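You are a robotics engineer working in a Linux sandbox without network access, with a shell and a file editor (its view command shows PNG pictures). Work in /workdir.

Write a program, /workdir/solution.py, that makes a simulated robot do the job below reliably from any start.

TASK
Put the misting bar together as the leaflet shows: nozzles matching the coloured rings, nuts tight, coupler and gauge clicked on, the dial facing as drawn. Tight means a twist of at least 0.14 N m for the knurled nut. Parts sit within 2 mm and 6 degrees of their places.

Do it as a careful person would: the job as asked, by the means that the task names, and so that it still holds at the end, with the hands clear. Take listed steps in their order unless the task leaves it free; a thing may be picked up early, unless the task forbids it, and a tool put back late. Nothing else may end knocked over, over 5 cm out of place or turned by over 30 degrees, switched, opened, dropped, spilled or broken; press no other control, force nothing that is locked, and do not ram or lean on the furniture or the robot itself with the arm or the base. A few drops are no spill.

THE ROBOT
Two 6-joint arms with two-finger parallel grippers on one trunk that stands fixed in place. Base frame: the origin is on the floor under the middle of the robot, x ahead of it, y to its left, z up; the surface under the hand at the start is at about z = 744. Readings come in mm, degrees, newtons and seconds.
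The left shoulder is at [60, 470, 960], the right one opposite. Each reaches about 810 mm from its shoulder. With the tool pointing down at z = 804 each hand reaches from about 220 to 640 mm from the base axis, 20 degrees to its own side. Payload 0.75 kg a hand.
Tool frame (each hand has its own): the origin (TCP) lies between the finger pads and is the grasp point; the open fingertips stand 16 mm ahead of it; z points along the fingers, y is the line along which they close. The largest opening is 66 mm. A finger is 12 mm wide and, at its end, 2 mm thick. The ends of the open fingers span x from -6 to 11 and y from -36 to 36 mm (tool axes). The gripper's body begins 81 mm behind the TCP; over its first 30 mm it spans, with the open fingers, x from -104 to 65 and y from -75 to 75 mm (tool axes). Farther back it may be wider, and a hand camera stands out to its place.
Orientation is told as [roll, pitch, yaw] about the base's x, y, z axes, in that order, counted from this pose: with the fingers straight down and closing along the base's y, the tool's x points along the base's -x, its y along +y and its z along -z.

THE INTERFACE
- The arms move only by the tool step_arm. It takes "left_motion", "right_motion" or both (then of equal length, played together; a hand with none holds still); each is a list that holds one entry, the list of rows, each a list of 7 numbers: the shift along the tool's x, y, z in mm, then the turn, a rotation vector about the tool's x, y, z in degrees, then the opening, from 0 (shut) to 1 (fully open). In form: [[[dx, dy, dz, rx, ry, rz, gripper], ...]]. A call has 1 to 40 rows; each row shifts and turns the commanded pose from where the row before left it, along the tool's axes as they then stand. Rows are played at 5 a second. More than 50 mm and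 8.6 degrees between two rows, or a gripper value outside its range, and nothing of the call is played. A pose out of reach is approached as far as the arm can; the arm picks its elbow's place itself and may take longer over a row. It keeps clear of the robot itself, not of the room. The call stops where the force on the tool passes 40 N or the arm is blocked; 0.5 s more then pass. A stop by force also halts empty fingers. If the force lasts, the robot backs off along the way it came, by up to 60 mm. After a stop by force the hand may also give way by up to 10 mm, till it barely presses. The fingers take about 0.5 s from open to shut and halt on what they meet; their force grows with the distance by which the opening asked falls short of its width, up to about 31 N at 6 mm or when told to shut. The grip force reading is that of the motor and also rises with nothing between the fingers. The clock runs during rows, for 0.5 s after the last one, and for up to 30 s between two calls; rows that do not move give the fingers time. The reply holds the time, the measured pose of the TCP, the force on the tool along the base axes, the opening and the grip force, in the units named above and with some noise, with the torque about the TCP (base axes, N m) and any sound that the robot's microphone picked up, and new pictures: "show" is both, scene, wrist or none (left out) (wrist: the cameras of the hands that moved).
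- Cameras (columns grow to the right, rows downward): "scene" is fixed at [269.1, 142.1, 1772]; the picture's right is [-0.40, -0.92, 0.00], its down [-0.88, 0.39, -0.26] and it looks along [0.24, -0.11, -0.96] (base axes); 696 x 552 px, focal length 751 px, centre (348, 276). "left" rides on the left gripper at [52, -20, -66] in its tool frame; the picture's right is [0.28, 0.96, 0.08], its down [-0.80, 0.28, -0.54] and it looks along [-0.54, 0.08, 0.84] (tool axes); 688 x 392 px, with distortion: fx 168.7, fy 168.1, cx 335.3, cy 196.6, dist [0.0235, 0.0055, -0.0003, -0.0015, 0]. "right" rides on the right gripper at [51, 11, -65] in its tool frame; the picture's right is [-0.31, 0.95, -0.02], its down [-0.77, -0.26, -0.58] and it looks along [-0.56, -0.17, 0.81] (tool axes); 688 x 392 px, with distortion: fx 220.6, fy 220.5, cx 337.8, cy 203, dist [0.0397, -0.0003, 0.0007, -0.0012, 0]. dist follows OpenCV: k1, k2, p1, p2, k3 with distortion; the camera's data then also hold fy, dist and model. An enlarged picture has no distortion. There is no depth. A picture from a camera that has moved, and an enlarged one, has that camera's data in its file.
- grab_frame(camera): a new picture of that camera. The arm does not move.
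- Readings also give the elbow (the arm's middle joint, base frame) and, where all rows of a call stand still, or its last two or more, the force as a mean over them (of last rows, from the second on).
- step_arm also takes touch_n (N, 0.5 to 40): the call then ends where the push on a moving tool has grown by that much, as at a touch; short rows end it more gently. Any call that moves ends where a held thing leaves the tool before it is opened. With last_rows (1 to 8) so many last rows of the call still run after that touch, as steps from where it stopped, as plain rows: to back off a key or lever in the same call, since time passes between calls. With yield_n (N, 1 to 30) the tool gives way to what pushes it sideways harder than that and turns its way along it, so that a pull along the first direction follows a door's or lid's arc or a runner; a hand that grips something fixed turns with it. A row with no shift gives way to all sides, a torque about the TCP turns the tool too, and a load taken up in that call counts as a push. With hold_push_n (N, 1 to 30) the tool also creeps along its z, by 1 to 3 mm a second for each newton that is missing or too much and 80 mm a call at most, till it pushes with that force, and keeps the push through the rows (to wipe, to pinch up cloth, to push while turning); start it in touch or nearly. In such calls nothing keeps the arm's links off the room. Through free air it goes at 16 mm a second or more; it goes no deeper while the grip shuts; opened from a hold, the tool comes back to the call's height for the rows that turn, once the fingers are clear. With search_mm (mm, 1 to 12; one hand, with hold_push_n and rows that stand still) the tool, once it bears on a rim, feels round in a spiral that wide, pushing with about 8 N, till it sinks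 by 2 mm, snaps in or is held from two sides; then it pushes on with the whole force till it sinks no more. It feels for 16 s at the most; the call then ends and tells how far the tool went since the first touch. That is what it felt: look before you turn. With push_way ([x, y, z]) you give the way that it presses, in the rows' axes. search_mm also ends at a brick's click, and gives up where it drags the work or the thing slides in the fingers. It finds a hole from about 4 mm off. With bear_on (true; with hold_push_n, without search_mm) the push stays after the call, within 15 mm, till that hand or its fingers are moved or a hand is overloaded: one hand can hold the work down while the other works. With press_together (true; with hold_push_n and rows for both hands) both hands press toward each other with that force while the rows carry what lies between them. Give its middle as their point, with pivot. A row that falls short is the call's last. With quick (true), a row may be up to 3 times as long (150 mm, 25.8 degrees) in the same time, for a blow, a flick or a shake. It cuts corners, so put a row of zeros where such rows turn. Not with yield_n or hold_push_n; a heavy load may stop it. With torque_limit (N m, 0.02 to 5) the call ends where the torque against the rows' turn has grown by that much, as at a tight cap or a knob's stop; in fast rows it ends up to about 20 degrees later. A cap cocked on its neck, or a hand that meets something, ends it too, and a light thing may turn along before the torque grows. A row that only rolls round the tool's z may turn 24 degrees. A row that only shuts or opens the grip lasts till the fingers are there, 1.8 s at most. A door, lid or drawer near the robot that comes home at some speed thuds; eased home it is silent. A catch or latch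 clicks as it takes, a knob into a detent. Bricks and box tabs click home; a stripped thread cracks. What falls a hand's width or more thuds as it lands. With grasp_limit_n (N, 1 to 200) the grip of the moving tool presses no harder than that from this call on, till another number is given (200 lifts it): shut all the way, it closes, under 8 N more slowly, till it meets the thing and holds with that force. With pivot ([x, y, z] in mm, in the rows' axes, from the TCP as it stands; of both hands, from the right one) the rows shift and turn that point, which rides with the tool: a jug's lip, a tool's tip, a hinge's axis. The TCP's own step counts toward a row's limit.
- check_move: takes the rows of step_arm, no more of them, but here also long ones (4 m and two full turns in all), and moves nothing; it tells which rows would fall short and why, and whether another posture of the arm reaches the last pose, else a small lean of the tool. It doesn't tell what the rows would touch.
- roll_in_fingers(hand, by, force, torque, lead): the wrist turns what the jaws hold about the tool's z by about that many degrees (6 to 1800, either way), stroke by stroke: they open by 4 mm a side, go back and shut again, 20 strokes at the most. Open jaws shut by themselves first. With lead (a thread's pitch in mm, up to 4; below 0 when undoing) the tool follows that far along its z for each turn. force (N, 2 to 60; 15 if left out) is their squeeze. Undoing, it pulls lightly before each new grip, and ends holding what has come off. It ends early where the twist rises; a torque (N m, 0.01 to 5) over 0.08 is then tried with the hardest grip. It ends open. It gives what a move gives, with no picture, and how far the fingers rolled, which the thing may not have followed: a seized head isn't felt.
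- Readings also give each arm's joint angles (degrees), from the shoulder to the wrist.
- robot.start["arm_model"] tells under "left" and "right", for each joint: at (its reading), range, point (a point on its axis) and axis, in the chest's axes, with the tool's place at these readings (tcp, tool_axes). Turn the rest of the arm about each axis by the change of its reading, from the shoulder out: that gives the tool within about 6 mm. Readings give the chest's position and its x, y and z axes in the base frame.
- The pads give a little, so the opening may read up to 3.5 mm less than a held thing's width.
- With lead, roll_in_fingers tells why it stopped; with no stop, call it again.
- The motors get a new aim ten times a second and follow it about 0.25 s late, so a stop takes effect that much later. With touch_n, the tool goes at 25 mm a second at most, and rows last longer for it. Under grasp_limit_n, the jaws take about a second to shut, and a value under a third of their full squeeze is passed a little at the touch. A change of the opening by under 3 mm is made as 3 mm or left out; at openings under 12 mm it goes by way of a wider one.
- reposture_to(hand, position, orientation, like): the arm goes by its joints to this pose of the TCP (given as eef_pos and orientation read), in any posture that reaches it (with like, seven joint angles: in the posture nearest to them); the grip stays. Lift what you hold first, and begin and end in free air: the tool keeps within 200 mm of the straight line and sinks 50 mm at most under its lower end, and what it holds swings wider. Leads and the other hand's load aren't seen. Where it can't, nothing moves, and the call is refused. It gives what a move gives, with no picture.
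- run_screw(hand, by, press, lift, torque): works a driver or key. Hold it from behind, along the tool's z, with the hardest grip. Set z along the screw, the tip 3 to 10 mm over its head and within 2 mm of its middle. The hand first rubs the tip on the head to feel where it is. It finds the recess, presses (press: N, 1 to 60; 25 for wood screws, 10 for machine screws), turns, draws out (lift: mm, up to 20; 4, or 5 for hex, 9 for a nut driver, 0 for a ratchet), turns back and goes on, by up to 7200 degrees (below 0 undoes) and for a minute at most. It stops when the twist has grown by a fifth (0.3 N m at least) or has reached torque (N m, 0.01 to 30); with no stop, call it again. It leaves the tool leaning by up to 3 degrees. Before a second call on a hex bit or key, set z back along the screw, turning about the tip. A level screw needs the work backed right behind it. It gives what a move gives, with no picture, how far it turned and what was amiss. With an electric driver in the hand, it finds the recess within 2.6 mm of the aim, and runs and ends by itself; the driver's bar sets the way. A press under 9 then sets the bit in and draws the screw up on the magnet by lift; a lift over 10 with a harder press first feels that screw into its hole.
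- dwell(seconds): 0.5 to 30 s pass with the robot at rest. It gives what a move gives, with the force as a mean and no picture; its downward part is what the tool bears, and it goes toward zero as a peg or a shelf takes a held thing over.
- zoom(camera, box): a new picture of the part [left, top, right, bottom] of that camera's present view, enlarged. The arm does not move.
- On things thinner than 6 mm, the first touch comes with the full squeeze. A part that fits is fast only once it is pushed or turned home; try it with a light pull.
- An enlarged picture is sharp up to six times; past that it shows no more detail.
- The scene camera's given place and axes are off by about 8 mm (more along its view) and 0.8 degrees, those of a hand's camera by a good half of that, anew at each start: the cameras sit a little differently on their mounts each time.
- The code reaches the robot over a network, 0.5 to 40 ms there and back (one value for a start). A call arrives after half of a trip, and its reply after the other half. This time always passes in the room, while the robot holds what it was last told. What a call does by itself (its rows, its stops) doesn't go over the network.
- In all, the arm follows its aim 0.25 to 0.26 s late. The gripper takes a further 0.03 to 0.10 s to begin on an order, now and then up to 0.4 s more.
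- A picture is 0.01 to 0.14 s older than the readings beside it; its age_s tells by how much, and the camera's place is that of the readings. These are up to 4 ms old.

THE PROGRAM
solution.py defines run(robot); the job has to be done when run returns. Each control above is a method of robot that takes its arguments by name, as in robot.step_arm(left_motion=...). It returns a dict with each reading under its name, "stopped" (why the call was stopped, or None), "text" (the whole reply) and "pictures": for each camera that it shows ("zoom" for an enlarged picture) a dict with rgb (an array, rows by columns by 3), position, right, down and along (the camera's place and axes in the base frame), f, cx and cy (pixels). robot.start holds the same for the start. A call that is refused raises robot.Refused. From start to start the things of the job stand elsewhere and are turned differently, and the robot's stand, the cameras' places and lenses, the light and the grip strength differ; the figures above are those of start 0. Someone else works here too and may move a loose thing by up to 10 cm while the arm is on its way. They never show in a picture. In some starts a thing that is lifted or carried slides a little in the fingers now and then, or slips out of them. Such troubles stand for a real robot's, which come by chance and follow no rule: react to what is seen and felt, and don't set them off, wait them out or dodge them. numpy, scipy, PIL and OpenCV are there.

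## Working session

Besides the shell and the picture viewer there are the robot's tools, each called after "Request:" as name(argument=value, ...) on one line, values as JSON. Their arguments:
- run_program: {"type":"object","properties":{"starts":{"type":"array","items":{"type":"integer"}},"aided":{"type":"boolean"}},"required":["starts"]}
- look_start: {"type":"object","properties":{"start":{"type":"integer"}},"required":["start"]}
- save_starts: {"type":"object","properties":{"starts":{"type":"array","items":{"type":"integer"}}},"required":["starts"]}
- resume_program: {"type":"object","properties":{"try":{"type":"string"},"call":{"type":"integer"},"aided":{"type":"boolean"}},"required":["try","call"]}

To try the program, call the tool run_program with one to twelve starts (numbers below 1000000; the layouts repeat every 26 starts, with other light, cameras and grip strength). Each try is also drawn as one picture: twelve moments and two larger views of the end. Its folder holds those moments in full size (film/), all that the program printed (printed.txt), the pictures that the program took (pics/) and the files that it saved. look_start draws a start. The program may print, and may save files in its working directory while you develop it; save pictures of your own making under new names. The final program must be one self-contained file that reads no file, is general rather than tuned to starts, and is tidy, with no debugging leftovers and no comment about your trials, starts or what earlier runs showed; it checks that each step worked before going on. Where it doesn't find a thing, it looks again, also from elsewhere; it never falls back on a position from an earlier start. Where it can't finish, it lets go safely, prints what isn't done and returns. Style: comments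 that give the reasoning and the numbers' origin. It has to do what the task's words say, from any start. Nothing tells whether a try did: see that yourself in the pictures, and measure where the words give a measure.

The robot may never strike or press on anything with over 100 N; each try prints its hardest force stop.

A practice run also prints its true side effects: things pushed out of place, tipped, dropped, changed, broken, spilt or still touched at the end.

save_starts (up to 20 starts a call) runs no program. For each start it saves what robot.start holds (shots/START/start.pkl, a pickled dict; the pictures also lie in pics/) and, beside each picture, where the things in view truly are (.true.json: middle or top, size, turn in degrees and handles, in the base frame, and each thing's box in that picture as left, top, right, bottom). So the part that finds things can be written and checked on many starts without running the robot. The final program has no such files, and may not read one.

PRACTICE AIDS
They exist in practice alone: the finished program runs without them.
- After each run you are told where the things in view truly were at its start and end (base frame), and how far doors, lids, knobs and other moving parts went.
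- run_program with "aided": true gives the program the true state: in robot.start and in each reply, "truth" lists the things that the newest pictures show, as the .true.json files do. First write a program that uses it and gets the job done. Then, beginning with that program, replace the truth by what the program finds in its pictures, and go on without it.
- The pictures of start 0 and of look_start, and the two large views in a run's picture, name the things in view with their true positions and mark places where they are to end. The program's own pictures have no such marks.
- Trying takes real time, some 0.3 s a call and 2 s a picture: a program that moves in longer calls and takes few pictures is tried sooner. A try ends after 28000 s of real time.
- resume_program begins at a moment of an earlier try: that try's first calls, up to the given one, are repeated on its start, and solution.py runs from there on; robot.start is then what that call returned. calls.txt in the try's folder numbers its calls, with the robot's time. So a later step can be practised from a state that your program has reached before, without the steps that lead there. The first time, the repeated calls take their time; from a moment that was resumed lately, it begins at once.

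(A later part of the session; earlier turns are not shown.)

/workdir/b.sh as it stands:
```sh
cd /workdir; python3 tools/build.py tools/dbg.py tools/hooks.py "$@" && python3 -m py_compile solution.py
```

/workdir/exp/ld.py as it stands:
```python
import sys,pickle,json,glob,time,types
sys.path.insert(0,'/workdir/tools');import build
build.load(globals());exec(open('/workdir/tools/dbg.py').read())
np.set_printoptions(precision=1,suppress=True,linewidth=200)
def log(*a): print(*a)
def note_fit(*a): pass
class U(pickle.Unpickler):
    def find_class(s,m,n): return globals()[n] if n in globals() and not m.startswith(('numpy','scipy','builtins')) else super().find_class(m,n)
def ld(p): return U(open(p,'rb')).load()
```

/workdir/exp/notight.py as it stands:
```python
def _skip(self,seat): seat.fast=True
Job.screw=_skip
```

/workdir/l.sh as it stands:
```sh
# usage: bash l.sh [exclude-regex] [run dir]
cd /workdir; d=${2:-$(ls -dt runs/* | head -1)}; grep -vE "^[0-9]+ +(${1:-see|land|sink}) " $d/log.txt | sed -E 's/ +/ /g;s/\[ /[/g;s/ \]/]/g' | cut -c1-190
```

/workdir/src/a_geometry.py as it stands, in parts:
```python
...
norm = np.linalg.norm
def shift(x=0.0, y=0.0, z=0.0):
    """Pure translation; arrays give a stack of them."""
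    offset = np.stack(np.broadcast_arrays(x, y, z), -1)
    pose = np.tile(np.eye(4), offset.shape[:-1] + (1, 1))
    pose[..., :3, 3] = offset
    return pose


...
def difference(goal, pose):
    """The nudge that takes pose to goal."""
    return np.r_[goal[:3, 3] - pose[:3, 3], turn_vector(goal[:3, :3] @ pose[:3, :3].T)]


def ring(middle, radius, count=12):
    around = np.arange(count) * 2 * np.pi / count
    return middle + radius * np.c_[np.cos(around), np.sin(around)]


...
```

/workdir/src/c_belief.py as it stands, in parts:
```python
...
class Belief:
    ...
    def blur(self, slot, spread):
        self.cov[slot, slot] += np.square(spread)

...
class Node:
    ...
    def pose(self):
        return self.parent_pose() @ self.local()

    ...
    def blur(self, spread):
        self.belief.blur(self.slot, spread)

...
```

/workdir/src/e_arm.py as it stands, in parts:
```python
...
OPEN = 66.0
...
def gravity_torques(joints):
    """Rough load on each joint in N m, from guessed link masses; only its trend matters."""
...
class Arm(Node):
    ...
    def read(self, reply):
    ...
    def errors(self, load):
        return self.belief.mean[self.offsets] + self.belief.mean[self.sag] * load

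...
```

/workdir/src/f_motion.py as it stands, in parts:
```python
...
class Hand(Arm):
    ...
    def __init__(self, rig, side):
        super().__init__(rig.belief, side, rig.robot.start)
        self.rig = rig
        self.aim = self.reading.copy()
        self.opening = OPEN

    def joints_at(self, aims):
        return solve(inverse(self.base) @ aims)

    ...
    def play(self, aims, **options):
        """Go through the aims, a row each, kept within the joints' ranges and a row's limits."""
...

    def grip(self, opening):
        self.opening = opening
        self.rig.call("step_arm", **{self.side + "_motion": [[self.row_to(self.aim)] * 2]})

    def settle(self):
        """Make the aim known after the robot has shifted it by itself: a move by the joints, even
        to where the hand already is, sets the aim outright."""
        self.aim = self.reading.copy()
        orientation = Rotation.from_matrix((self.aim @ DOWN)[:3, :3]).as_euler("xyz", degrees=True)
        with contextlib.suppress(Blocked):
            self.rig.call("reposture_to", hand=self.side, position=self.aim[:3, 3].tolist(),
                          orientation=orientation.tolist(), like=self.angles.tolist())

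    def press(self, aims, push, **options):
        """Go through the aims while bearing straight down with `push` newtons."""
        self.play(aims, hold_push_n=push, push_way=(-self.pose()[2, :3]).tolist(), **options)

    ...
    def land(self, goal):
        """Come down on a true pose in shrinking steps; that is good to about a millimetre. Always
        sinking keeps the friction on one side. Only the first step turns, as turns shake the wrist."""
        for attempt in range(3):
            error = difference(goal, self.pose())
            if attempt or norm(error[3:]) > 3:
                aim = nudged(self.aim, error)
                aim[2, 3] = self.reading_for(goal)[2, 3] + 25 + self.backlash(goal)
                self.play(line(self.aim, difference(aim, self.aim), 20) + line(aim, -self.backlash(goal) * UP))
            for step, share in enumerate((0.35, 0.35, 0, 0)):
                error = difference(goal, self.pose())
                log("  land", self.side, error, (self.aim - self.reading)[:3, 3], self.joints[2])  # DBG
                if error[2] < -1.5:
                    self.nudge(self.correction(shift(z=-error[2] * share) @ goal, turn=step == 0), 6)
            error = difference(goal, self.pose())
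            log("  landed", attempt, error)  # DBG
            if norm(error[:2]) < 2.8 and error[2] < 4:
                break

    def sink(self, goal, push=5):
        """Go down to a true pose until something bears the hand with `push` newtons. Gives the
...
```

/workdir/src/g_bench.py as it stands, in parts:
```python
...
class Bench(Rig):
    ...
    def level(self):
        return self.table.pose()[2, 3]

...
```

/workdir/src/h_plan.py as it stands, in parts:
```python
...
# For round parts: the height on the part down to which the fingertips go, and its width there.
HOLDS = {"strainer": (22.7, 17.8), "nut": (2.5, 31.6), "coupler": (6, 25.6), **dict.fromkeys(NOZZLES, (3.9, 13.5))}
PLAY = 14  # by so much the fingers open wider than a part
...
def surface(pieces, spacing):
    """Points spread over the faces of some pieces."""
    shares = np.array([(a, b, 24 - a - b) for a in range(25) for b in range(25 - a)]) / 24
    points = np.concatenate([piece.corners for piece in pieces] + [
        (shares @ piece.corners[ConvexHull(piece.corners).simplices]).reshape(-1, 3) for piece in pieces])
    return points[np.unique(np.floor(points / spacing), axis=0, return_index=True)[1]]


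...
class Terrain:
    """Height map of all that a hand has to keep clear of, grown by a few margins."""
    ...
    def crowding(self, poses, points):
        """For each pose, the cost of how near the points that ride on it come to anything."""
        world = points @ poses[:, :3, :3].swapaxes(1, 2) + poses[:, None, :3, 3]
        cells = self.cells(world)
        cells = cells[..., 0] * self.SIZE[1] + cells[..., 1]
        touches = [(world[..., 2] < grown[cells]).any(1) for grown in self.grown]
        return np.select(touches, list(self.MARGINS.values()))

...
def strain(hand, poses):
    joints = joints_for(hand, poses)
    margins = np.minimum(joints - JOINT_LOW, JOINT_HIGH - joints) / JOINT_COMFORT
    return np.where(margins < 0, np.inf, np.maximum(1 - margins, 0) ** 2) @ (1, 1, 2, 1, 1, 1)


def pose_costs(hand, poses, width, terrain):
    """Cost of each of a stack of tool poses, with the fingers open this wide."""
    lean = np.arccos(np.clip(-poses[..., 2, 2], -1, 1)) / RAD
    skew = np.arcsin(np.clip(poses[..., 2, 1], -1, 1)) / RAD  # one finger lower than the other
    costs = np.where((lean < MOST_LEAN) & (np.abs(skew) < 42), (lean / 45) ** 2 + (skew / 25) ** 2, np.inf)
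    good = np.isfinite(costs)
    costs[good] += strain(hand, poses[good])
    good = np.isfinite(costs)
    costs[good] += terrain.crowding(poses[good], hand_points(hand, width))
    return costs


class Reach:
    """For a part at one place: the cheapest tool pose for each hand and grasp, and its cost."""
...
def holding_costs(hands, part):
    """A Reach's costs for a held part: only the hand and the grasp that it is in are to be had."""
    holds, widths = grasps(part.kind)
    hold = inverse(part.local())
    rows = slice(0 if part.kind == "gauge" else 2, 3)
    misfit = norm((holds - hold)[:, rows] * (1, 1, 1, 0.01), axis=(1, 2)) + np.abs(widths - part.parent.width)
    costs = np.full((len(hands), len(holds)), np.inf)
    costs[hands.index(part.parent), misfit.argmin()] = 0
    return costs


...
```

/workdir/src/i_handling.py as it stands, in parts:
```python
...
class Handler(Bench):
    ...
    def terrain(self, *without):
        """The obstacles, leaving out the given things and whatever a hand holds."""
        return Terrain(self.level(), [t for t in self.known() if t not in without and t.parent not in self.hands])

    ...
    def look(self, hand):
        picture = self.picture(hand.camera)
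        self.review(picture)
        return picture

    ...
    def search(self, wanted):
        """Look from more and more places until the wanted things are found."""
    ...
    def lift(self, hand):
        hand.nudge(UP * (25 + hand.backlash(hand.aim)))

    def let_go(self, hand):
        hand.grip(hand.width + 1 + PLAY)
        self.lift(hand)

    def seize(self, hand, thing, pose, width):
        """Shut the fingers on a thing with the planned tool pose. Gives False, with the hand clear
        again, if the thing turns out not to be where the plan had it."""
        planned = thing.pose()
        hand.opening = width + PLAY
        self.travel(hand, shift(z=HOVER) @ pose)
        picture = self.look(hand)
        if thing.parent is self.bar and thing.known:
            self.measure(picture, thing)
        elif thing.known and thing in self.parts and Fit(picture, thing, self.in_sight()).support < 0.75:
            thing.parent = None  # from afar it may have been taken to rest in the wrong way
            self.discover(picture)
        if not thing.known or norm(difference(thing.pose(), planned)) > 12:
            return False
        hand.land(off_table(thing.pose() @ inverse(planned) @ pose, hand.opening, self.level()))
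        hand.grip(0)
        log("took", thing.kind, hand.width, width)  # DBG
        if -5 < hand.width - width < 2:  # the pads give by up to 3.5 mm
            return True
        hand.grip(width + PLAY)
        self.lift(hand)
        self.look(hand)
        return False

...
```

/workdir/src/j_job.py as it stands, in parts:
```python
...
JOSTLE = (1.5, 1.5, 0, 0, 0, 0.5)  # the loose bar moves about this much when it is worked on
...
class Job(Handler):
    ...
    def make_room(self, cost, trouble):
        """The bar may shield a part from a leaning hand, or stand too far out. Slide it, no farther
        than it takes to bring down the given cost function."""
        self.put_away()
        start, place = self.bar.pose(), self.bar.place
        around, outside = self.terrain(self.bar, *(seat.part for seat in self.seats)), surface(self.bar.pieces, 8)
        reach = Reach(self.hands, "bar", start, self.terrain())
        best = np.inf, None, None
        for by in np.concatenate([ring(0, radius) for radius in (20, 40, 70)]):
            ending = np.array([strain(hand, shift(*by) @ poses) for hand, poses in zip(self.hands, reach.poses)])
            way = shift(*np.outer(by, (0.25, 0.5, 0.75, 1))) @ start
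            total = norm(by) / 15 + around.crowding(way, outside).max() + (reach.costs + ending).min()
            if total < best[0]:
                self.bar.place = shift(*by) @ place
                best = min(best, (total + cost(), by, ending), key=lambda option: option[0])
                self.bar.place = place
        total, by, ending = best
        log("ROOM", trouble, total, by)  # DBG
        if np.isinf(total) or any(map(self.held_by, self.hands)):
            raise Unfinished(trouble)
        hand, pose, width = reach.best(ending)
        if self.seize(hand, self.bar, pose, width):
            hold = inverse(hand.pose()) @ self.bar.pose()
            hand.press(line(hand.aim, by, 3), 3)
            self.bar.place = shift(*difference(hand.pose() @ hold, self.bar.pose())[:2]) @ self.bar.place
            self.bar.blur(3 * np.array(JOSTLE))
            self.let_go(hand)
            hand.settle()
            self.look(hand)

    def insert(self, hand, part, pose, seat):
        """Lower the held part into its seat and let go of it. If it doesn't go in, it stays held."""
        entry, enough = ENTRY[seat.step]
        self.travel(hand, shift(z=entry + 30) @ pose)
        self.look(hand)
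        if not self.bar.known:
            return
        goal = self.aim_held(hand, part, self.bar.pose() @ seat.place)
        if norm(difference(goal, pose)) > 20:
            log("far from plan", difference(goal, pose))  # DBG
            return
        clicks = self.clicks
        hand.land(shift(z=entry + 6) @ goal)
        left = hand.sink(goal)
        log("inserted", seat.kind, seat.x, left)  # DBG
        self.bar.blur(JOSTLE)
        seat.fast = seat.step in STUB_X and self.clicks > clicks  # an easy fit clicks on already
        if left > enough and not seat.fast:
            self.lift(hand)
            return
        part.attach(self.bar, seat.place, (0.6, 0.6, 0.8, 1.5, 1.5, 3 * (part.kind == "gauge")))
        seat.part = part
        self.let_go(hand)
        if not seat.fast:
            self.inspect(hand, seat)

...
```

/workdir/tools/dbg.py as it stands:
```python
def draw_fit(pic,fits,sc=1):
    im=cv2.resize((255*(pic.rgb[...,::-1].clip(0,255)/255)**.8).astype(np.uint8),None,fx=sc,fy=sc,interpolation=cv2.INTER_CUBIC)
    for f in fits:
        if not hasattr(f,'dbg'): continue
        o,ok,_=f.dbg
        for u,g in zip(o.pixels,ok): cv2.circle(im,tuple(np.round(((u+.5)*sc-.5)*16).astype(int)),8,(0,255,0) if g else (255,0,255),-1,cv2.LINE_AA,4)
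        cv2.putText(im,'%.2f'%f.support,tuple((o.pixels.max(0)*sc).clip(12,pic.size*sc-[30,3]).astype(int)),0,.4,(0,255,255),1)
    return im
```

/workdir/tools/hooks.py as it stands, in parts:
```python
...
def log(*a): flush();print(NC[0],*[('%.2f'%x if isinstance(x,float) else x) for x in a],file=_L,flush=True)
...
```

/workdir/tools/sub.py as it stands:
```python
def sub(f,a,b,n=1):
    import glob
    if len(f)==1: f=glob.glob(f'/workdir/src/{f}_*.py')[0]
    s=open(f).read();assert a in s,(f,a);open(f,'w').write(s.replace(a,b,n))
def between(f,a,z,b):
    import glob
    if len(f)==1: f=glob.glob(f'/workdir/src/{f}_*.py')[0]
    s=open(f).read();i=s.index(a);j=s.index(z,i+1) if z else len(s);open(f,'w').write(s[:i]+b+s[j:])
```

```bash
cd /workdir; cat > tools/summ.py <<'E'
"""python3 tools/summ.py RUNPREFIX : only the unusual events of each log"""
import sys,glob,re,numpy as np
num=lambda s:[float(x) for x in re.findall(r'-?\d+\.?\d*',s)]
for d in sorted(glob.glob(f'/workdir/runs/{sys.argv[1]}*')):
    out=[];st=0;nips=[]
    for l in open(d+'/log.txt'):
        l=re.sub(r' +',' ',l.strip()).replace('[ ','[').replace(' ]',']');w=l.split()
        if len(w)<2: continue
        k=w[1];v=num(l)
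        if k=='took' and -3.5<v[-2]-v[-1]<0.5: continue
        if k=='inserted' and -1.5<v[-1]<2: continue
        if k=='seated' and 'True' in l and max(map(abs,v[1:4]))<1.5: continue
        if k=='landed' and v[1]==0 and np.hypot(v[2],v[3])<2.8: continue
        if k=='landed' and np.hypot(v[2],v[3])<2.8: continue
        if k=='LEG' and float(re.search(r'cost (\S+)',l)[1])<17: continue
        if k=='stroke': st+=1;continue
        if k=='nip': nips.append('%d:%.2f'%(len(v)-1,max(v[1:])));continue
        if k=='press': last=l;continue
        if k=='TEXT' and l.endswith(('heard: snap','heard: snap |')): out.append(w[0]+' snap@'+(last.split()[2] if 'last' in dir() else '?'));continue
        if k=='TEXT' and ('stopped in row' in l and 'heard' not in l or 'short by 0.0 mm' in l): continue
        if k in('see','land','sink','SAVED'): continue
        l=l.replace('; the commanded pose is now the measured one','').replace(' (the readings are from after the stop)','')
        out.append(l[:150])
    print('==',d.split('/')[-1],'strokes',st,*nips);print(' ; '.join(out)[:int(sys.argv[2]) if len(sys.argv)>2 else 1500])
E
python3 tools/summ.py 034
```

```text
== 034_start15 strokes 0
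173 gone green nozzle [328.9 183.9 745.4] ; 175 gone green nozzle [376.9 216.8 745.4] ; 197 landed 0 [1.5 -2.6 -0.6 -0.8 -0.4 0.4] ; 201 took yellow nozzle 15.50 13.50 ; 228 landed 0 [2.8 -1. 1.4 -0.1 -1. 0.] ; 318 landed 0 [2. -2.3 2. -0.3 -0.4 0.4] ; 375 landed 0 [2.9 -1.3 1.9 -0.3 -0.5 -0.2] ; 474 snap@27 ; 492 landed 0 [1.8 3.4 2.8 0.3 -0.9 -0.2] ; 512 slid bar 0.42 1.00 [2.1 7.8 0. 0. 0. 1.9] ; 535 snap@23
== 034_start4 strokes 0
61 landed 0 [2.6 -1.5 -0.8 -0.8 -0.6 -0.6] ; 135 gone bar [524.3 -39.8 732.9] ; 135 gone gauge [638.7 66.4 747.8] ; 236 landed 0 [-0.2 -3.5 -1.4 -0.5 -0.2 -0.1] ; 259 landed 0 [2.3 2.5 0.4 0.6 -0.3 0.1] ; 277 landed 0 [2.9 0.5 0. 0.3 -0.7 -0.1] ; 409 landed 0 [2.8 0.7 -1.1 0.3 -0.6 0.2] ; 419 landed 0 [2.3 2.6 -0.2 0.7 -0.1 -0.1] ; 448 inserted coupler -188 9.96 ; 480 snap@27 ; 482 BLOCKED stopped in row 6 (left hand): the held thing left the tool ['click_on', 'let_go', 'lift', 'nudge'] ; 485 ROOM a gauge is out of reach inf None ; 485 UNFINISHED a gauge is out of reach
== 034_start8 strokes 0
7 gone nut [608.8 -354. 741.4] ; 46 inserted strainer 120 4.04 ; 77 gone strainer [600.8 255.4 739.4] ; 102 gone strainer [590.3 261.1 736.7] ; 145 inserted strainer 0 4.19 ; 153 gone yellow nozzle [348.4 -320.9 736.8] ; 199 landed 0 [2.2 2.7 1.9 1.2 -0.4 -0.3] ; 222 landed 0 [3.4 1.6 -0.3 0.4 -0.8 0.1] ; 234 landed 0 [2.2 2.1 5.2 0.6 -0.4 0.2] ; 269 landed 0 [1.5 -2.7 2.5 -0.5 -0.6 0.6] ; 322 landed 0 [2.4 -1.6 1.7 -0.4 -0.3 -0.2] ; 376 landed 0 [3.8 0.8 -1. -0. -1.2 0.3] ; 400 ROOM a nut is out of reach 10.72 [-60.6 35.] ; 406 landed 0 [2.6 2.3 1.9 0.9 -0.7 0.2] ; 426 gone coupler [390.5 -210.5 749.4] ; 496 snap@27 ; 503 slid bar 0.66 0.87 [-8.1 3.9 0. 0. 0. 1.6] ; 532 snap@18
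== 034_start9 strokes 0
137 slid strainer 0.51 0.90 [-7. -0.2 3.7 0.7 -16.4 0.5] ; 139 landed 0 [4.7 -6.1 5.6 -0.4 -0.3 -0.3] ; 142 landed 1 [3.5 -4.5 2.4 0.1 0.3 0.2] ; 145 landed 2 [4.6 -5.4 5.4 -0.1 -0.4 -0.3] ; 149 inserted strainer 60 21.15 ; 166 landed 0 [2.3 3.6 3.7 0.5 -0.2 0.8] ; 234 landed 0 [1.6 3.1 -0.8 0.7 -0.3 -0.1] ; 482 snap@27 ; 485 ROOM a gauge is out of reach 12.73 [-17.3 10.] ; 488 slid bar 0.18 0.97 [-3.8 1. 0. 0. 0. 1.4] ; 497 LEG gauge [636.7 -29.7] right cost 24.3 to [366.6 -85. 763.5] lean [40.6 40.6] ; 569 snap@18
```

```bash
cd /workdir && grep -E "^(47[5-9]|48[0-5]) " runs/034_start4/log.txt | sed -E 's/ +/ /g' | cut -c1-260; grep -E "^(46[89]|47[0-8]) " runs/034_start15/log.txt | sed -E 's/ +/ /g' | cut -c1-260; grep -c "40 N" runs/034_start15/log.txt; grep "40 N" runs/034_start15/log.txt | cut -c1-100; sed -n 479,484p runs/034_start4/calls.txt
cat > /tmp/p.py <<'E'
exec(open('/workdir/exp/ld.py').read())
j,_=ld('/workdir/runs/034_start4/coupler.pkl')
g=j.parts[0];print(g.pose().round(2),j.level(),j.hands[0].errors(gravity_torques((0, 50, 60, 0, 45, 0))),j.hands[0].parent.pose()[:3,3])
for nm,T in (('none',Terrain(j.level(),[])),('all',j.terrain(g)),('nobar',j.terrain(g,j.bar,*[x.part for x in j.seats]))):
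    R=Reach(j.hands,'gauge',g.pose(),T);print(nm,[R.costs[:,R.widths==w].min() for w in (38.8,18,25.6)])
E
python3 /tmp/p.py
```

```text
475 took coupler 24.10 25.60
475 press 2 [ 2.1 -1.7 4.4] -0.00 4.90
476 press 12 [ 0.2 -1.3 4.4] -0.00 4.90
477 press 18 [-9.2 5.5 14.2] -0.00 5.12
478 press 23 [-9.7 5.2 19.4] -0.00 5.22
479 press 27 [-18.4 12. 23.6] -0.00 5.32
480 TEXT step_arm heard: snap
482 TEXT step_arm stopped in row 6 (left hand): the held thing left the tool; the commanded pose is now the measured one
482 BLOCKED stopped in row 6 (left hand): the held thing left the tool; the commanded pose is now the measured one ['click_on', 'let_go', 'lift', 'nudge']
485 SAVED coupler
485 ROOM a gauge is out of reach inf None
485 UNFINISHED a gauge is out of reach
468 land right [ 2.3 -0.5 3.8 0.5 -0.3 -0.1] [-0.2 -0.7 -3.4] 54.31
468 landed 0 [ 2.3 -0.5 3.8 0.5 -0.3 -0.1]
469 took coupler 24.20 25.60
469 press 2 [1.9 0.8 1.6] 0.00 35.32
470 press 12 [-5.9 -5.2 4.4] -0.00 35.61
471 press 18 [-12.3 -12.9 13.3] -0.00 36.31
472 press 23 [-12.3 -12.3 18.7] -0.00 37.21
473 press 27 [-15.7 -16.1 22.8] -0.00 38.21
474 TEXT step_arm heard: snap
477 SAVED coupler
477 LEG gauge [355.9 -32.5] right cost 10.7 to [ 408.2 -108.2 759.8] lean [4.5 5. ]
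1
254 TEXT step_arm stopped in row 1 (right hand): the force on the tool passed its limit at 40 N (the
479 733.4 s step_arm
480 735.1 s step_arm
481 736.3 s step_arm
482 738.4 s step_arm
483 740.1 s step_arm
484 740.9 s reposture_to
[[  0.8  -0.1  -0.5 640. ]
 [ -0.5  -0.1  -0.8  69.3]
 [  0.    1.   -0.1 748.1]
 [  0.    0.    0.    1. ]] 733.2823848720053 [ 1.3 -0.   0.6 -5.2 -0.5 -2.6] [ 60.7 473.7 960.6]
none [np.float64(inf), np.float64(inf), np.float64(3.834102155678298)]
all [np.float64(inf), np.float64(inf), np.float64(inf)]
nobar [np.float64(inf), np.float64(inf), np.float64(3.834102155678298)]
```

```bash
cd /workdir && grep -E "^(24[6-9]|25[0-9]) " runs/034_start15/log.txt | sed -E 's/ +/ /g' | cut -c1-130; echo;  grep -E "^(25[6-9]|26[0-1]) " runs/032_start1/log.txt | sed -E 's/ +/ /g' | cut -c1-130
cat > /tmp/p.py <<'E'
exec(open('/workdir/exp/ld.py').read())
self=j=ld('/workdir/runs/034_start4/coupler.pkl')[0];g=j.parts[0]
start, place = self.bar.pose(), self.bar.place
around, outside = self.terrain(self.bar, *(seat.part for seat in self.seats)), surface(self.bar.pieces, 8)
reach = Reach(self.hands, "bar", start, self.terrain())
for r in (20,40,70,110):
  o=[]
  for by in ring(0, r)[3:10]:
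    ending = np.array([strain(hand, shift(*by) @ poses) for hand, poses in zip(self.hands, reach.poses)])
    way = shift(*np.outer(by, (0.25, 0.5, 0.75, 1))) @ start
    self.bar.place = shift(*by) @ place
    o.append('%.0f/%.0f/%.0f'%(around.crowding(way, outside).max(),(reach.costs + ending).min(),j.reach(g).costs.min()))
    self.bar.place=place
  print(r,o)
E
python3 /tmp/p.py
```

```text
246 see left bar0.96/637 lea0.99/277 nut0.97/136
247 see left red0.98/62
247 seated True [-0.8 0.7 -0.7 -0.2 -0. 0. ]
247 LEG yellow nozzle [ 408.6 -233.9] right cost 5.0 to [325. -25. 745.4] lean [0. 0.]
250 see right gau0.92/45 yel0.89/60 nut1.00/61
250 land right [ 0.4 1.3 -39.5 -0.2 -0.3 0.3] [0.6 0.6 1. ] 103.34
251 land right [ 0.2 -1.1 -14.2 -0.4 -0.2 -0.1] [0.1 0.5 0.4] 103.63
252 land right [ 0.5 -1.1 -4.9 -0.4 -0.2 -0.4] [ 1.2 -1.5 0.5] 103.72
253 land right [-0. -0.1 0.5 -0.4 -0.1 -0.5] [ 1.1 -1.5 1. ] 103.84
253 landed 0 [-0. -0.1 0.5 -0.4 -0.1 -0.5]
254 TEXT step_arm stopped in row 1 (right hand): the force on the tool passed its limit at 40 N (the readings are from after the s
254 took yellow nozzle 12.20 13.50
257 see right bar0.84/375 lea1.00/63 rac0.85/171 gau0.92/86 nut0.90/130 nut1.00/68 nut0.92/141
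258 see right yel0.93/56
258 land right [ 0.9 -1.1 -40.4 -0.4 0.3 0. ] [-2.2 -0.5 -6.5] 74.03
259 land right [ 0.2 1. -12.9 0.3 -0.1 -0. ] [ 0.2 -1. -5.3] 74.30

256 land left [ -1.3 -4.5 -19. -0.4 0.2 -0.2] [ 1.2 -3.4 6. ] 44.93
257 land left [ 2.3 -1.8 -3.3 -0.5 -0.5 0.2] [ 3.4 -5.2 9.5] 44.49
258 land left [ 1.2 -1. -3.4 -0.3 -0.4 0.2] [ 2.7 -5. 7.2] 43.96
259 land left [ 1. 0.4 2. -0.3 -0.4 0.3] [ 3.2 -4.4 9.2] 43.26
259 landed 1 [ 1. 0.4 2. -0.3 -0.4 0.3]
260 TEXT step_arm | stopped in row 1 (left hand): the force on the tool passed its limit at 40 N (the readings are from after the 
260 took red nozzle 12.30 13.50
20 ['inf/1/inf', 'inf/1/inf', 'inf/1/5', 'inf/1/4', 'inf/1/inf', 'inf/1/inf', 'inf/1/inf']
40 ['inf/1/inf', 'inf/1/inf', 'inf/1/4', 'inf/1/4', 'inf/1/4', 'inf/1/inf', 'inf/1/inf']
70 ['inf/1/inf', 'inf/1/4', 'inf/1/4', 'inf/1/4', 'inf/1/4', 'inf/1/4', 'inf/1/inf']
110 ['inf/2/inf', 'inf/1/4', 'inf/1/4', 'inf/1/4', 'inf/1/4', 'inf/1/4', 'inf/1/4']
```

```bash
cd /workdir && cat > /tmp/e.py <<'E'
exec(open('/workdir/tools/sub.py').read())
sub('j','way = shift(*np.outer(by, (0.25, 0.5, 0.75, 1))) @ start','way = shift(*np.outer(by, (0.25, 0.5, 0.75, 1)), z=1) @ start')
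sub('h','(3.9, 13.5)','(5.2, 13.5)')
between('f','    def grip(','    def settle','''    def grip(self, opening):
        """Open or shut the fingers. A stop halts them too, so they are then told once more."""
        self.opening = opening
        for _ in range(2):
            with contextlib.suppress(Blocked):
                return self.play([self.aim] * 2)

''')
sub('f','''        self.opening = OPEN

''','''        self.opening = OPEN
        self.failures = []  # true poses at which something went wrong; plans try others first

''')
sub('f','''error[2] < 4:
                break
''','''error[2] < 4:
                return
        self.failures.append(goal)
''')
sub('h','''    good = np.isfinite(costs)
    costs[good] += strain''','''    for failure in hand.failures:
        costs += 1.5 * (apart(poses, failure) < 0.45)
    good = np.isfinite(costs)
    costs[good] += strain''')
sub('h','''def pose_costs(''','''def apart(poses, pose):
    """How much poses differ: 1 stands for 100 mm or about 40 degrees."""
    return norm((poses - pose) * (1, 1, 1, 0.01), axis=(-2, -1))


def pose_costs(''')
sub('h','norm((holds - hold)[:, rows] * (1, 1, 1, 0.01), axis=(1, 2))','apart(holds[:, rows], hold[rows])')
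sub('i','''        hand.grip(width + PLAY)
        self.lift(hand)
        self.look(hand)''','''        hand.failures.append(pose)
        hand.grip(width + PLAY)
        self.lift(hand)
        self.look(hand)''')
sub('j','if norm(difference(goal, pose)) > 20:','if apart(goal, pose) > 0.28:')
sub('j','''        if left > enough and not seat.fast:
''','''        if left > enough and not seat.fast:
            hand.failures.append(pose)
''')
sub('j','''                break
        self.let_go(hand)''','''                break
        hand.press([hand.aim] * 6, 1)  # else the hand would drop as the fingers open
        log("eased", hand.force)  # DBG
        self.bar.blur(3 * np.array(JOSTLE))
        self.let_go(hand)''')
E
python3 /tmp/e.py; sed -i "s/if k in('see','land','sink','SAVED')/if k in('see','land','sink','SAVED') or k=='landed' and v[1]==0/" tools/summ.py; bash b.sh exp/notight.py
```

```text
(no output)
```

Request:
run_program(starts=[4,2,12,14,17,18,19,20])

```text
start 4: the program ran to its end; ended at 1025 s after 652 calls; force stops 0; side effects: none; picture: runs/035_start4/film.png
truly, at the start (base frame, mm): misting bar middle [530.0, -32.0, 767.0], turned -91.0 degrees; strainer middle [444.0, -81.0, 753.0], turned 97.0 degrees; red nozzle middle [503.0, -343.0, 744.0], turned 63.0 degrees; strainer middle [437.0, 241.0, 753.0], turned -63.0 degrees; yellow nozzle middle [376.0, -95.0, 744.0], turned 174.0 degrees; strainer middle [586.0, 197.0, 753.0], turned 161.0 degrees; green nozzle middle [418.0, -196.0, 744.0], turned 143.0 degrees; strainer middle [360.0, 221.0, 753.0], turned 90.0 degrees; green nozzle middle [460.0, 160.0, 744.0], turned 24.0 degrees; strainer middle [289.0, -100.0, 753.0], turned 35.0 degrees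; yellow nozzle middle [352.0, 60.0, 744.0], turned -117.0 degrees; knurled nut middle [621.0, -125.0, 745.0], turned -129.0 degrees; knurled nut middle [377.0, -142.0, 745.0], turned 35.0 degrees; knurled nut middle [387.0, -375.0, 745.0], turned -139.0 degrees; knurled nut middle [325.0, -440.0, 745.0], turned 94.0 degrees; knurled nut middle [403.0, -287.0, 745.0], turned 166.0 degrees
truly, at the end (base frame, mm): misting bar middle [404.0, -69.0, 767.0], turned -119.0 degrees; red nozzle middle [462.0, 37.0, 817.0], turned 3.0 degrees; yellow nozzle middle [347.0, -174.0, 817.0], turned 133.0 degrees; green nozzle middle [376.0, -121.0, 817.0], turned 154.0 degrees; green nozzle middle [404.0, -68.0, 817.0], turned -57.0 degrees; yellow nozzle middle [588.0, 75.0, 742.0], turned 47.0 degrees; knurled nut middle [432.0, -16.0, 809.0], turned -158.0 degrees; knurled nut middle [461.0, 37.0, 809.0], turned -15.0 degrees; knurled nut middle [347.0, -174.0, 809.0], turned 123.0 degrees; knurled nut middle [375.0, -122.0, 809.0], turned -144.0 degrees; knurled nut middle [404.0, -69.0, 809.0], turned 107.0 degrees; hose coupler middle [494.0, 96.0, 804.0], turned 55.0 degrees; pressure gauge middle [482.0, 203.0, 747.0], turned -91.0 degrees
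Stopped: the gauge step didn't succeed after many tries.
Not done: gauge at 188 mm is missing.

start 2: the program ran to its end; ended at 727 s after 498 calls; force stops 1, the hardest at 40 N; side effects: none; picture: runs/035_start2/film.png
truly, at the start (base frame, mm): misting bar middle [557.0, -164.0, 779.0], turned -86.0 degrees; strainer middle [625.0, 21.0, 765.0], turned 61.0 degrees; red nozzle middle [470.0, -532.0, 756.0], turned -116.0 degrees; strainer middle [462.0, -129.0, 765.0], turned -94.0 degrees; yellow nozzle middle [321.0, -60.0, 756.0], turned -106.0 degrees; strainer middle [462.0, -216.0, 765.0], turned -177.0 degrees; green nozzle middle [722.0, -348.0, 756.0], turned -23.0 degrees; strainer middle [341.0, -157.0, 765.0], turned 35.0 degrees; green nozzle middle [477.0, -171.0, 756.0], turned -157.0 degrees; strainer middle [349.0, -106.0, 765.0], turned 9.0 degrees; yellow nozzle middle [488.0, -460.0, 756.0], turned -37.0 degrees; knurled nut middle [398.0, -402.0, 758.0], turned 143.0 degrees; knurled nut middle [388.0, -217.0, 758.0], turned 21.0 degrees; knurled nut middle [651.0, -206.0, 758.0], turned -122.0 degrees; knurled nut middle [485.0, -348.0, 758.0], turned 11.0 degrees; knurled nut middle [322.0, -349.0, 758.0], turned 38.0 degrees
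truly, at the end (base frame, mm): misting bar middle [559.0, -172.0, 779.0], turned -89.0 degrees; red nozzle middle [556.0, -52.0, 829.0], turned -109.0 degrees; yellow nozzle middle [561.0, -291.0, 829.0], turned 171.0 degrees; green nozzle middle [560.0, -231.0, 829.0], turned 6.0 degrees; yellow nozzle middle [557.0, -112.0, 829.0], turned -28.0 degrees; knurled nut middle [559.0, -172.0, 822.0], turned 114.0 degrees; knurled nut middle [560.0, -232.0, 822.0], turned 91.0 degrees; knurled nut middle [558.0, -112.0, 822.0], turned -117.0 degrees; knurled nut middle [561.0, -292.0, 822.0], turned -76.0 degrees; knurled nut middle [557.0, -52.0, 822.0], turned 168.0 degrees; hose coupler middle [556.0, 16.0, 816.0], turned 98.0 degrees; pressure gauge middle [562.0, -360.0, 827.0], turned -89.0 degrees
The misting bar is assembled.

start 12: the program ran to its end; ended at 938 s after 611 calls; force stops 0; side effects: none; picture: runs/035_start12/film.png
truly, at the start (base frame, mm): misting bar middle [544.0, 101.0, 776.0], turned -83.0 degrees; strainer middle [467.0, 43.0, 763.0], turned 28.0 degrees; red nozzle middle [401.0, 21.0, 754.0], turned 4.0 degrees; strainer middle [537.0, 340.0, 763.0], turned -93.0 degrees; yellow nozzle middle [367.0, 170.0, 754.0], turned -85.0 degrees; strainer middle [531.0, 442.0, 763.0], turned 111.0 degrees; green nozzle middle [592.0, -217.0, 754.0], turned 140.0 degrees; strainer middle [451.0, -15.0, 763.0], turned 159.0 degrees; green nozzle middle [531.0, -200.0, 754.0], turned -164.0 degrees; strainer middle [369.0, 124.0, 763.0], turned 149.0 degrees; yellow nozzle middle [483.0, -301.0, 754.0], turned 89.0 degrees; knurled nut middle [335.0, -343.0, 755.0], turned -72.0 degrees; knurled nut middle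 [356.0, -11.0, 755.0], turned -120.0 degrees; knurled nut middle [681.0, -203.0, 755.0], turned 72.0 degrees; knurled nut middle [703.0, -144.0, 755.0], turned 94.0 degrees; knurled nut middle [306.0, -193.0, 755.0], turned -9.0 degrees
truly, at the end (base frame, mm): misting bar middle [548.0, 107.0, 776.0], turned -80.0 degrees; red nozzle middle [528.0, 226.0, 827.0], turned -169.0 degrees; yellow nozzle middle [537.0, 166.0, 827.0], turned 24.0 degrees; green nozzle middle [557.0, 48.0, 827.0], turned 131.0 degrees; green nozzle middle [547.0, 107.0, 827.0], turned 153.0 degrees; yellow nozzle middle [568.0, -11.0, 827.0], turned 59.0 degrees; knurled nut middle [528.0, 225.0, 819.0], turned 28.0 degrees; knurled nut middle [538.0, 166.0, 819.0], turned 179.0 degrees; knurled nut middle [568.0, -11.0, 819.0], turned 112.0 degrees; knurled nut middle [558.0, 48.0, 819.0], turned 92.0 degrees; knurled nut middle [548.0, 107.0, 819.0], turned -17.0 degrees; hose coupler middle [517.0, 293.0, 813.0], turned 100.0 degrees; pressure gauge middle [579.0, -78.0, 825.0], turned -79.0 degrees; strainer holder middle [432.0, 219.0, 754.0], turned -89.0 degrees
The misting bar is assembled.

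start 14: the program ran to its end; ended at 855 s after 544 calls; force stops 0; side effects: none; picture: runs/035_start14/film.png
truly, at the start (base frame, mm): misting bar middle [479.0, -33.0, 764.0], turned -72.0 degrees; strainer middle [317.0, -149.0, 750.0], turned 35.0 degrees; red nozzle middle [315.0, -45.0, 741.0], turned -10.0 degrees; strainer middle [524.0, 342.0, 750.0], turned 19.0 degrees; yellow nozzle middle [589.0, 131.0, 741.0], turned 120.0 degrees; strainer middle [269.0, 132.0, 750.0], turned 71.0 degrees; green nozzle middle [321.0, -3.0, 741.0], turned 85.0 degrees; strainer middle [246.0, 312.0, 750.0], turned -134.0 degrees; green nozzle middle [362.0, -20.0, 741.0], turned -135.0 degrees; strainer middle [242.0, 216.0, 750.0], turned 39.0 degrees; yellow nozzle middle [431.0, -303.0, 741.0], turned 73.0 degrees; knurled nut middle [312.0, -264.0, 743.0], turned -10.0 degrees; knurled nut middle [375.0, -235.0, 743.0], turned 142.0 degrees; knurled nut middle [483.0, -363.0, 743.0], turned -126.0 degrees; knurled nut middle [378.0, -120.0, 743.0], turned -124.0 degrees; knurled nut middle [610.0, -114.0, 743.0], turned 112.0 degrees
truly, at the end (base frame, mm): misting bar middle [473.0, -36.0, 764.0], turned -73.0 degrees; red nozzle middle [439.0, 79.0, 814.0], turned -10.0 degrees; yellow nozzle middle [456.0, 21.0, 814.0], turned 46.0 degrees; green nozzle middle [473.0, -36.0, 814.0], turned 112.0 degrees; green nozzle middle [490.0, -94.0, 814.0], turned -87.0 degrees; yellow nozzle middle [507.0, -151.0, 814.0], turned -109.0 degrees; knurled nut middle [491.0, -94.0, 807.0], turned 166.0 degrees; knurled nut middle [473.0, -36.0, 807.0], turned 140.0 degrees; knurled nut middle [508.0, -151.0, 807.0], turned 50.0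 degrees; knurled nut middle [439.0, 79.0, 807.0], turned -138.0 degrees; knurled nut middle [456.0, 21.0, 807.0], turned 129.0 degrees; hose coupler middle [419.0, 144.0, 801.0], turned 57.0 degrees; pressure gauge middle [528.0, -216.0, 812.0], turned -74.0 degrees
The misting bar is assembled.

start 17: the program ran to its end; ended at 731 s after 491 calls; force stops 0; side effects: none; picture: runs/035_start17/film.png
truly, at the start (base frame, mm): misting bar middle [518.0, 97.0, 776.0], turned -92.0 degrees; strainer middle [326.0, 223.0, 762.0], turned -50.0 degrees; red nozzle middle [281.0, -226.0, 753.0], turned 20.0 degrees; strainer middle [389.0, 101.0, 762.0], turned 142.0 degrees; yellow nozzle middle [400.0, 11.0, 753.0], turned 8.0 degrees; strainer middle [291.0, 7.0, 762.0], turned -20.0 degrees; green nozzle middle [551.0, -236.0, 753.0], turned 54.0 degrees; strainer middle [262.0, 345.0, 762.0], turned -125.0 degrees; green nozzle middle [310.0, -50.0, 753.0], turned 40.0 degrees; strainer middle [591.0, 132.0, 762.0], turned -11.0 degrees; yellow nozzle middle [285.0, 175.0, 753.0], turned -51.0 degrees; knurled nut middle [575.0, -118.0, 755.0], turned -76.0 degrees; knurled nut middle [432.0, -80.0, 755.0], turned -113.0 degrees; knurled nut middle [598.0, 284.0, 755.0], turned -58.0 degrees; knurled nut middle [456.0, -328.0, 755.0], turned 122.0 degrees; knurled nut middle [463.0, -214.0, 755.0], turned -10.0 degrees
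truly, at the end (base frame, mm): misting bar middle [513.0, 96.0, 776.0], turned -91.0 degrees; red nozzle middle [515.0, 216.0, 826.0], turned 24.0 degrees; yellow nozzle middle [511.0, -24.0, 826.0], turned 37.0 degrees; green nozzle middle [512.0, 36.0, 826.0], turned 55.0 degrees; green nozzle middle [513.0, 96.0, 826.0], turned 92.0 degrees; yellow nozzle middle [514.0, 156.0, 826.0], turned -120.0 degrees; knurled nut middle [513.0, 96.0, 819.0], turned -105.0 degrees; knurled nut middle [514.0, 156.0, 819.0], turned -145.0 degrees; knurled nut middle [514.0, 216.0, 819.0], turned 12.0 degrees; knurled nut middle [512.0, 36.0, 819.0], turned 131.0 degrees; knurled nut middle [511.0, -24.0, 819.0], turned 29.0 degrees; hose coupler middle [515.0, 284.0, 813.0], turned 55.0 degrees; pressure gauge middle [510.0, -92.0, 824.0], turned -90.0 degrees; strainer holder middle [377.0, 233.0, 754.0], turned -88.0 degrees
The misting bar is assembled.

start 18: the program ran to its end; ended at 882 s after 546 calls; force stops 0; side effects: none; picture: runs/035_start18/film.png
truly, at the start (base frame, mm): misting bar middle [526.0, 38.0, 781.0], turned -94.0 degrees; strainer middle [265.0, 154.0, 768.0], turned 170.0 degrees; red nozzle middle [325.0, 53.0, 759.0], turned 124.0 degrees; strainer middle [396.0, 370.0, 768.0], turned -113.0 degrees; yellow nozzle middle [345.0, -70.0, 759.0], turned 159.0 degrees; strainer middle [435.0, 81.0, 768.0], turned -166.0 degrees; green nozzle middle [316.0, -131.0, 759.0], turned 70.0 degrees; strainer middle [420.0, 21.0, 768.0], turned 10.0 degrees; green nozzle middle [567.0, -269.0, 759.0], turned -29.0 degrees; strainer middle [353.0, -33.0, 768.0], turned 165.0 degrees; yellow nozzle middle [488.0, -258.0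, 759.0], turned -159.0 degrees; knurled nut middle [440.0, -99.0, 760.0], turned 29.0 degrees; knurled nut middle [457.0, 292.0, 760.0], turned -2.0 degrees; knurled nut middle [605.0, 34.0, 760.0], turned -124.0 degrees; knurled nut middle [598.0, -101.0, 760.0], turned -168.0 degrees; knurled nut middle [409.0, -329.0, 760.0], turned -72.0 degrees
truly, at the end (base frame, mm): misting bar middle [482.0, 46.0, 781.0], turned -84.0 degrees; red nozzle middle [469.0, 165.0, 832.0], turned 98.0 degrees; yellow nozzle middle [495.0, -73.0, 832.0], turned -154.0 degrees; green nozzle middle [482.0, 46.0, 832.0], turned 107.0 degrees; green nozzle middle [488.0, -13.0, 832.0], turned 28.0 degrees; yellow nozzle middle [475.0, 106.0, 832.0], turned -146.0 degrees; knurled nut middle [482.0, 46.0, 824.0], turned 26.0 degrees; knurled nut middle [469.0, 166.0, 824.0], turned 114.0 degrees; knurled nut middle [475.0, 106.0, 824.0], turned -169.0 degrees; knurled nut middle [488.0, -13.0, 824.0], turned -163.0 degrees; knurled nut middle [494.0, -73.0, 824.0], turned -86.0 degrees; hose coupler middle [462.0, 233.0, 818.0], turned 100.0 degrees; pressure gauge middle [501.0, -141.0, 830.0], turned -85.0 degrees; strainer holder middle [376.0, 151.0, 759.0], turned -86.0 degrees
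The misting bar is assembled.

start 19: the program ran to its end; ended at 755 s after 500 calls; force stops 0; side effects: none; picture: runs/035_start19/film.png
truly, at the start (base frame, mm): misting bar middle [544.0, 29.0, 763.0], turned -101.0 degrees; strainer middle [287.0, 278.0, 750.0], turned 127.0 degrees; red nozzle middle [313.0, 118.0, 741.0], turned 109.0 degrees; strainer middle [373.0, -76.0, 750.0], turned -31.0 degrees; yellow nozzle middle [298.0, 176.0, 741.0], turned -128.0 degrees; strainer middle [414.0, -88.0, 750.0], turned -159.0 degrees; green nozzle middle [316.0, -136.0, 741.0], turned 45.0 degrees; strainer middle [341.0, 140.0, 750.0], turned 107.0 degrees; green nozzle middle [450.0, -295.0, 741.0], turned 6.0 degrees; strainer middle [520.0, 250.0, 750.0], turned 103.0 degrees; yellow nozzle middle [355.0, -236.0, 741.0], turned -148.0 degrees; knurled nut middle [432.0, 24.0, 742.0], turned -90.0 degrees; knurled nut middle [639.0, -299.0, 742.0], turned -73.0 degrees; knurled nut middle [380.0, -158.0, 742.0], turned 39.0 degrees; knurled nut middle [307.0, -221.0, 742.0], turned 1.0 degrees; knurled nut middle [440.0, -216.0, 742.0], turned 78.0 degrees
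truly, at the end (base frame, mm): misting bar middle [548.0, 26.0, 763.0], turned -102.0 degrees; red nozzle middle [571.0, 143.0, 814.0], turned 103.0 degrees; yellow nozzle middle [560.0, 84.0, 814.0], turned 178.0 degrees; green nozzle middle [548.0, 26.0, 814.0], turned 67.0 degrees; green nozzle middle [535.0, -32.0, 814.0], turned -9.0 degrees; yellow nozzle middle [523.0, -92.0, 814.0], turned 144.0 degrees; knurled nut middle [572.0, 143.0, 806.0], turned -50.0 degrees; knurled nut middle [535.0, -33.0, 806.0], turned -24.0 degrees; knurled nut middle [560.0, 85.0, 806.0], turned 97.0 degrees; knurled nut middle [523.0, -92.0, 806.0], turned -49.0 degrees; knurled nut middle [548.0, 26.0, 806.0], turned 146.0 degrees; hose coupler middle [586.0, 210.0, 800.0], turned 92.0 degrees; pressure gauge middle [510.0, -158.0, 812.0], turned -101.0 degrees; strainer holder middle [409.0, 209.0, 741.0], turned -76.0 degrees
The misting bar is assembled.

start 20: the program ran to its end; ended at 854 s after 547 calls; force stops 0; side effects: none; picture: runs/035_start20/film.png
truly, at the start (base frame, mm): misting bar middle [522.0, -7.0, 779.0], turned -82.0 degrees; strainer middle [417.0, -38.0, 765.0], turned 10.0 degrees; red nozzle middle [308.0, -6.0, 756.0], turned 89.0 degrees; strainer middle [245.0, 290.0, 765.0], turned -58.0 degrees; yellow nozzle middle [426.0, 53.0, 756.0], turned 63.0 degrees; strainer middle [662.0, 276.0, 765.0], turned -40.0 degrees; green nozzle middle [308.0, 47.0, 756.0], turned 72.0 degrees; strainer middle [530.0, 298.0, 765.0], turned 45.0 degrees; green nozzle middle [315.0, -65.0, 756.0], turned 16.0 degrees; strainer middle [272.0, 191.0, 765.0], turned -90.0 degrees; yellow nozzle middle [631.0, -49.0,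 756.0], turned 11.0 degrees; knurled nut middle [383.0, -210.0, 757.0], turned -14.0 degrees; knurled nut middle [427.0, -402.0, 757.0], turned 108.0 degrees; knurled nut middle [301.0, -262.0, 757.0], turned 82.0 degrees; knurled nut middle [304.0, 124.0, 757.0], turned 29.0 degrees; knurled nut middle [407.0, -326.0, 757.0], turned -8.0 degrees
truly, at the end (base frame, mm): misting bar middle [508.0, -7.0, 779.0], turned -76.0 degrees; red nozzle middle [479.0, 109.0, 829.0], turned 53.0 degrees; yellow nozzle middle [493.0, 51.0, 829.0], turned 27.0 degrees; green nozzle middle [508.0, -8.0, 829.0], turned 127.0 degrees; green nozzle middle [523.0, -65.0, 829.0], turned 56.0 degrees; yellow nozzle middle [537.0, -124.0, 829.0], turned -39.0 degrees; knurled nut middle [538.0, -124.0, 821.0], turned 60.0 degrees; knurled nut middle [508.0, -7.0, 821.0], turned 79.0 degrees; knurled nut middle [523.0, -66.0, 821.0], turned -2.0 degrees; knurled nut middle [479.0, 109.0, 821.0], turned -147.0 degrees; knurled nut middle [493.0, 51.0, 821.0], turned -35.0 degrees; hose coupler middle [462.0, 175.0, 816.0], turned 93.0 degrees; pressure gauge middle [554.0, -190.0, 827.0], turned -76.0 degrees; strainer holder middle [365.0, 153.0, 757.0], turned -86.0 degrees
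The misting bar is assembled.
```

```bash
cd /workdir; python3 tools/summ.py 035
```

```text
== 035_start12 strokes 0
18 gone strainer [461.6 40.4 739.5] ; 124 inserted strainer 60 2.14 ; 394 slid bar 0.45 0.67 [-2.6 -0.3 0. 0. 0. 0.7] ; 403 slid bar 0.35 0.58 [18.4 1. 0. 0. 0. 1.] ; 468 snap@23 ; 469 eased [-2.5 -0.4 -1.8] ; 536 eased [-9.8 -7.5 8.] ; 553 eased [-12.1 -9.3 10.6] ; 571 eased [-11.4 -10.6 11.5] ; 589 eased [-10.6 -9.9 9.9] ; 606 snap@30 ; 607 eased [-11.7 -9.5 10.8]
== 035_start14 strokes 0
18 gone strainer [520.8 343.3 733.8] ; 47 inserted strainer -120 3.32 ; 72 inserted strainer 120 2.82 ; 125 inserted strainer 60 2.79 ; 435 slid coupler 0.49 0.61 [-0.4 2. 0.9 5.2 1.7 -3.6] ; 435 seated True [-0.4 2. 0.9 5.2 1.7 -3.6] ; 444 snap@18 ; 445 eased [1.7 -1.6 -2.4] ; 456 BLOCKED stopped in row 7 (right hand): the held thing left the tool ['bring', 'take', 'lift', 'nudge'] ; 539 snap@18 ; 540 eased [-2.2 0.4 0.5]
== 035_start17 strokes 0
99 inserted strainer 60 2.07 ; 131 seated True [0.4 -0.5 -1.6 0.2 0.3 0.] ; 428 snap@23 ; 429 eased [-1.8 -0.7 -1.4] ; 486 snap@27 ; 487 eased [-8.9 -8.8 2.]
== 035_start18 strokes 0
174 gone yellow nozzle [486.5 -258.9 748.3] ; 183 gone yellow nozzle [542.2 -228.6 757.8] ; 364 ROOM a nut is out of reach 6.68 [-40. 0.] ; 379 ROOM a nut is out of reach 4.62 [-20. 0.] ; 466 snap@23 ; 467 eased [-3.7 1.7 -1.8] ; 541 snap@23 ; 542 eased [-6.3 -4.2 0.]
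== 035_start19 strokes 0
322 gone coupler [441.2 372.8 744.9] ; 400 seated True [-1.2 1.9 0.5 -0.4 -0.6 0.] ; 435 snap@27 ; 436 eased [4. -2.2 3.6] ; 464 slid bar 0.55 0.88 [-15.5 6.2 0. 0. 0. -0.] ; 495 snap@18 ; 496 eased [-6.6 -4.9 -0.2]
== 035_start2 strokes 0
24 slid bar 0.66 0.92 [-1. -1.5 0. 0. 0. -0.7] ; 352 seated True [0.3 -0.4 -1.5 -0.3 -0.7 0.] ; 437 snap@30 ; 438 BLOCKED stopped in row 2 (left hand): the force on the tool passed its limit at 40 N ['click_on', 'press'] ; 445 slid bar 0.68 0.90 [3.5 -7.4 0. 0. 0. -2.] ; 493 snap@23 ; 494 eased [-7. 0.1 0.5]
== 035_start20 strokes 0
7 gone strainer [525.2 297. 744.5] ; 241 ROOM a yellow nozzle is out of reach 4.89 [-17.3 -10.] ; 341 gone nut [427.8 -403.6 744.5] ; 368 gone nut [456.3 -353.1 744.6] ; 395 gone coupler [369.6 335.7 756.6] ; 451 snap@12 ; 452 eased [-4.9 2.6 -1.8] ; 511 eased [-4.7 -3.5 3.] ; 528 eased [-4.9 -2.6 2.8] ; 542 snap@27 ; 543 eased [-6.7 -4. 2.]
== 035_start4 strokes 0
381 TEXT step_arm heard: thud ; 466 snap@27 ; 467 eased [-3.9 2.3 0.4] ; 470 ROOM a gauge is out of reach 11.64 [-20. 0.] ; 485 ROOM a gauge is out of reach 11.84 [-17.3 10.] ; 487 slid bar 0.05 0.93 [-4.2 -0.7 0. 0. 0. -1.5] ; 499 ROOM a gauge is out of reach 11.79 [-17.3 10.] ; 514 ROOM a gauge is out of reach 11.79 [-17.3 10.] ; 526 ROOM a gauge is out of reach 11.79 [-10. 17.3] ; 537 ROOM a gauge is out of reach 11.29 [-20. 0.] ; 549 ROOM a gauge is out of reach 11.39 [-17.3 10.] ; 561 ROOM a gauge is out of reach 11.19 [-10. 17.3] ; 572 ROOM a gauge is out of reach 11.19 [0. 20.] ; 587 ROOM a gauge is out of reach 12.62 [-17.3 -10.] ; 598 ROOM a gauge is out of reach 12.79 [0. 20.] ; 600 slid bar 0.29 0.99 [-2.7 -0.2 0. 0. 0. -0.7] ; 609 ROOM a gauge is out of reach 15.19 [-35. -60.6] ; 620 ROOM a gauge is out of reach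 11.84 [-0. -20.] ; 631 LEG gauge [641.3 69.7] left cost 24.1 to [516.6 200. 748.4] lean [40.9 40.6] ; 643 slid gauge 0.66 0.78 [1.1 -1.1 4.1 3.6 3.3 -0.1] ; 651 UNFINISHED the gauge step didn't succeed after many tries
```

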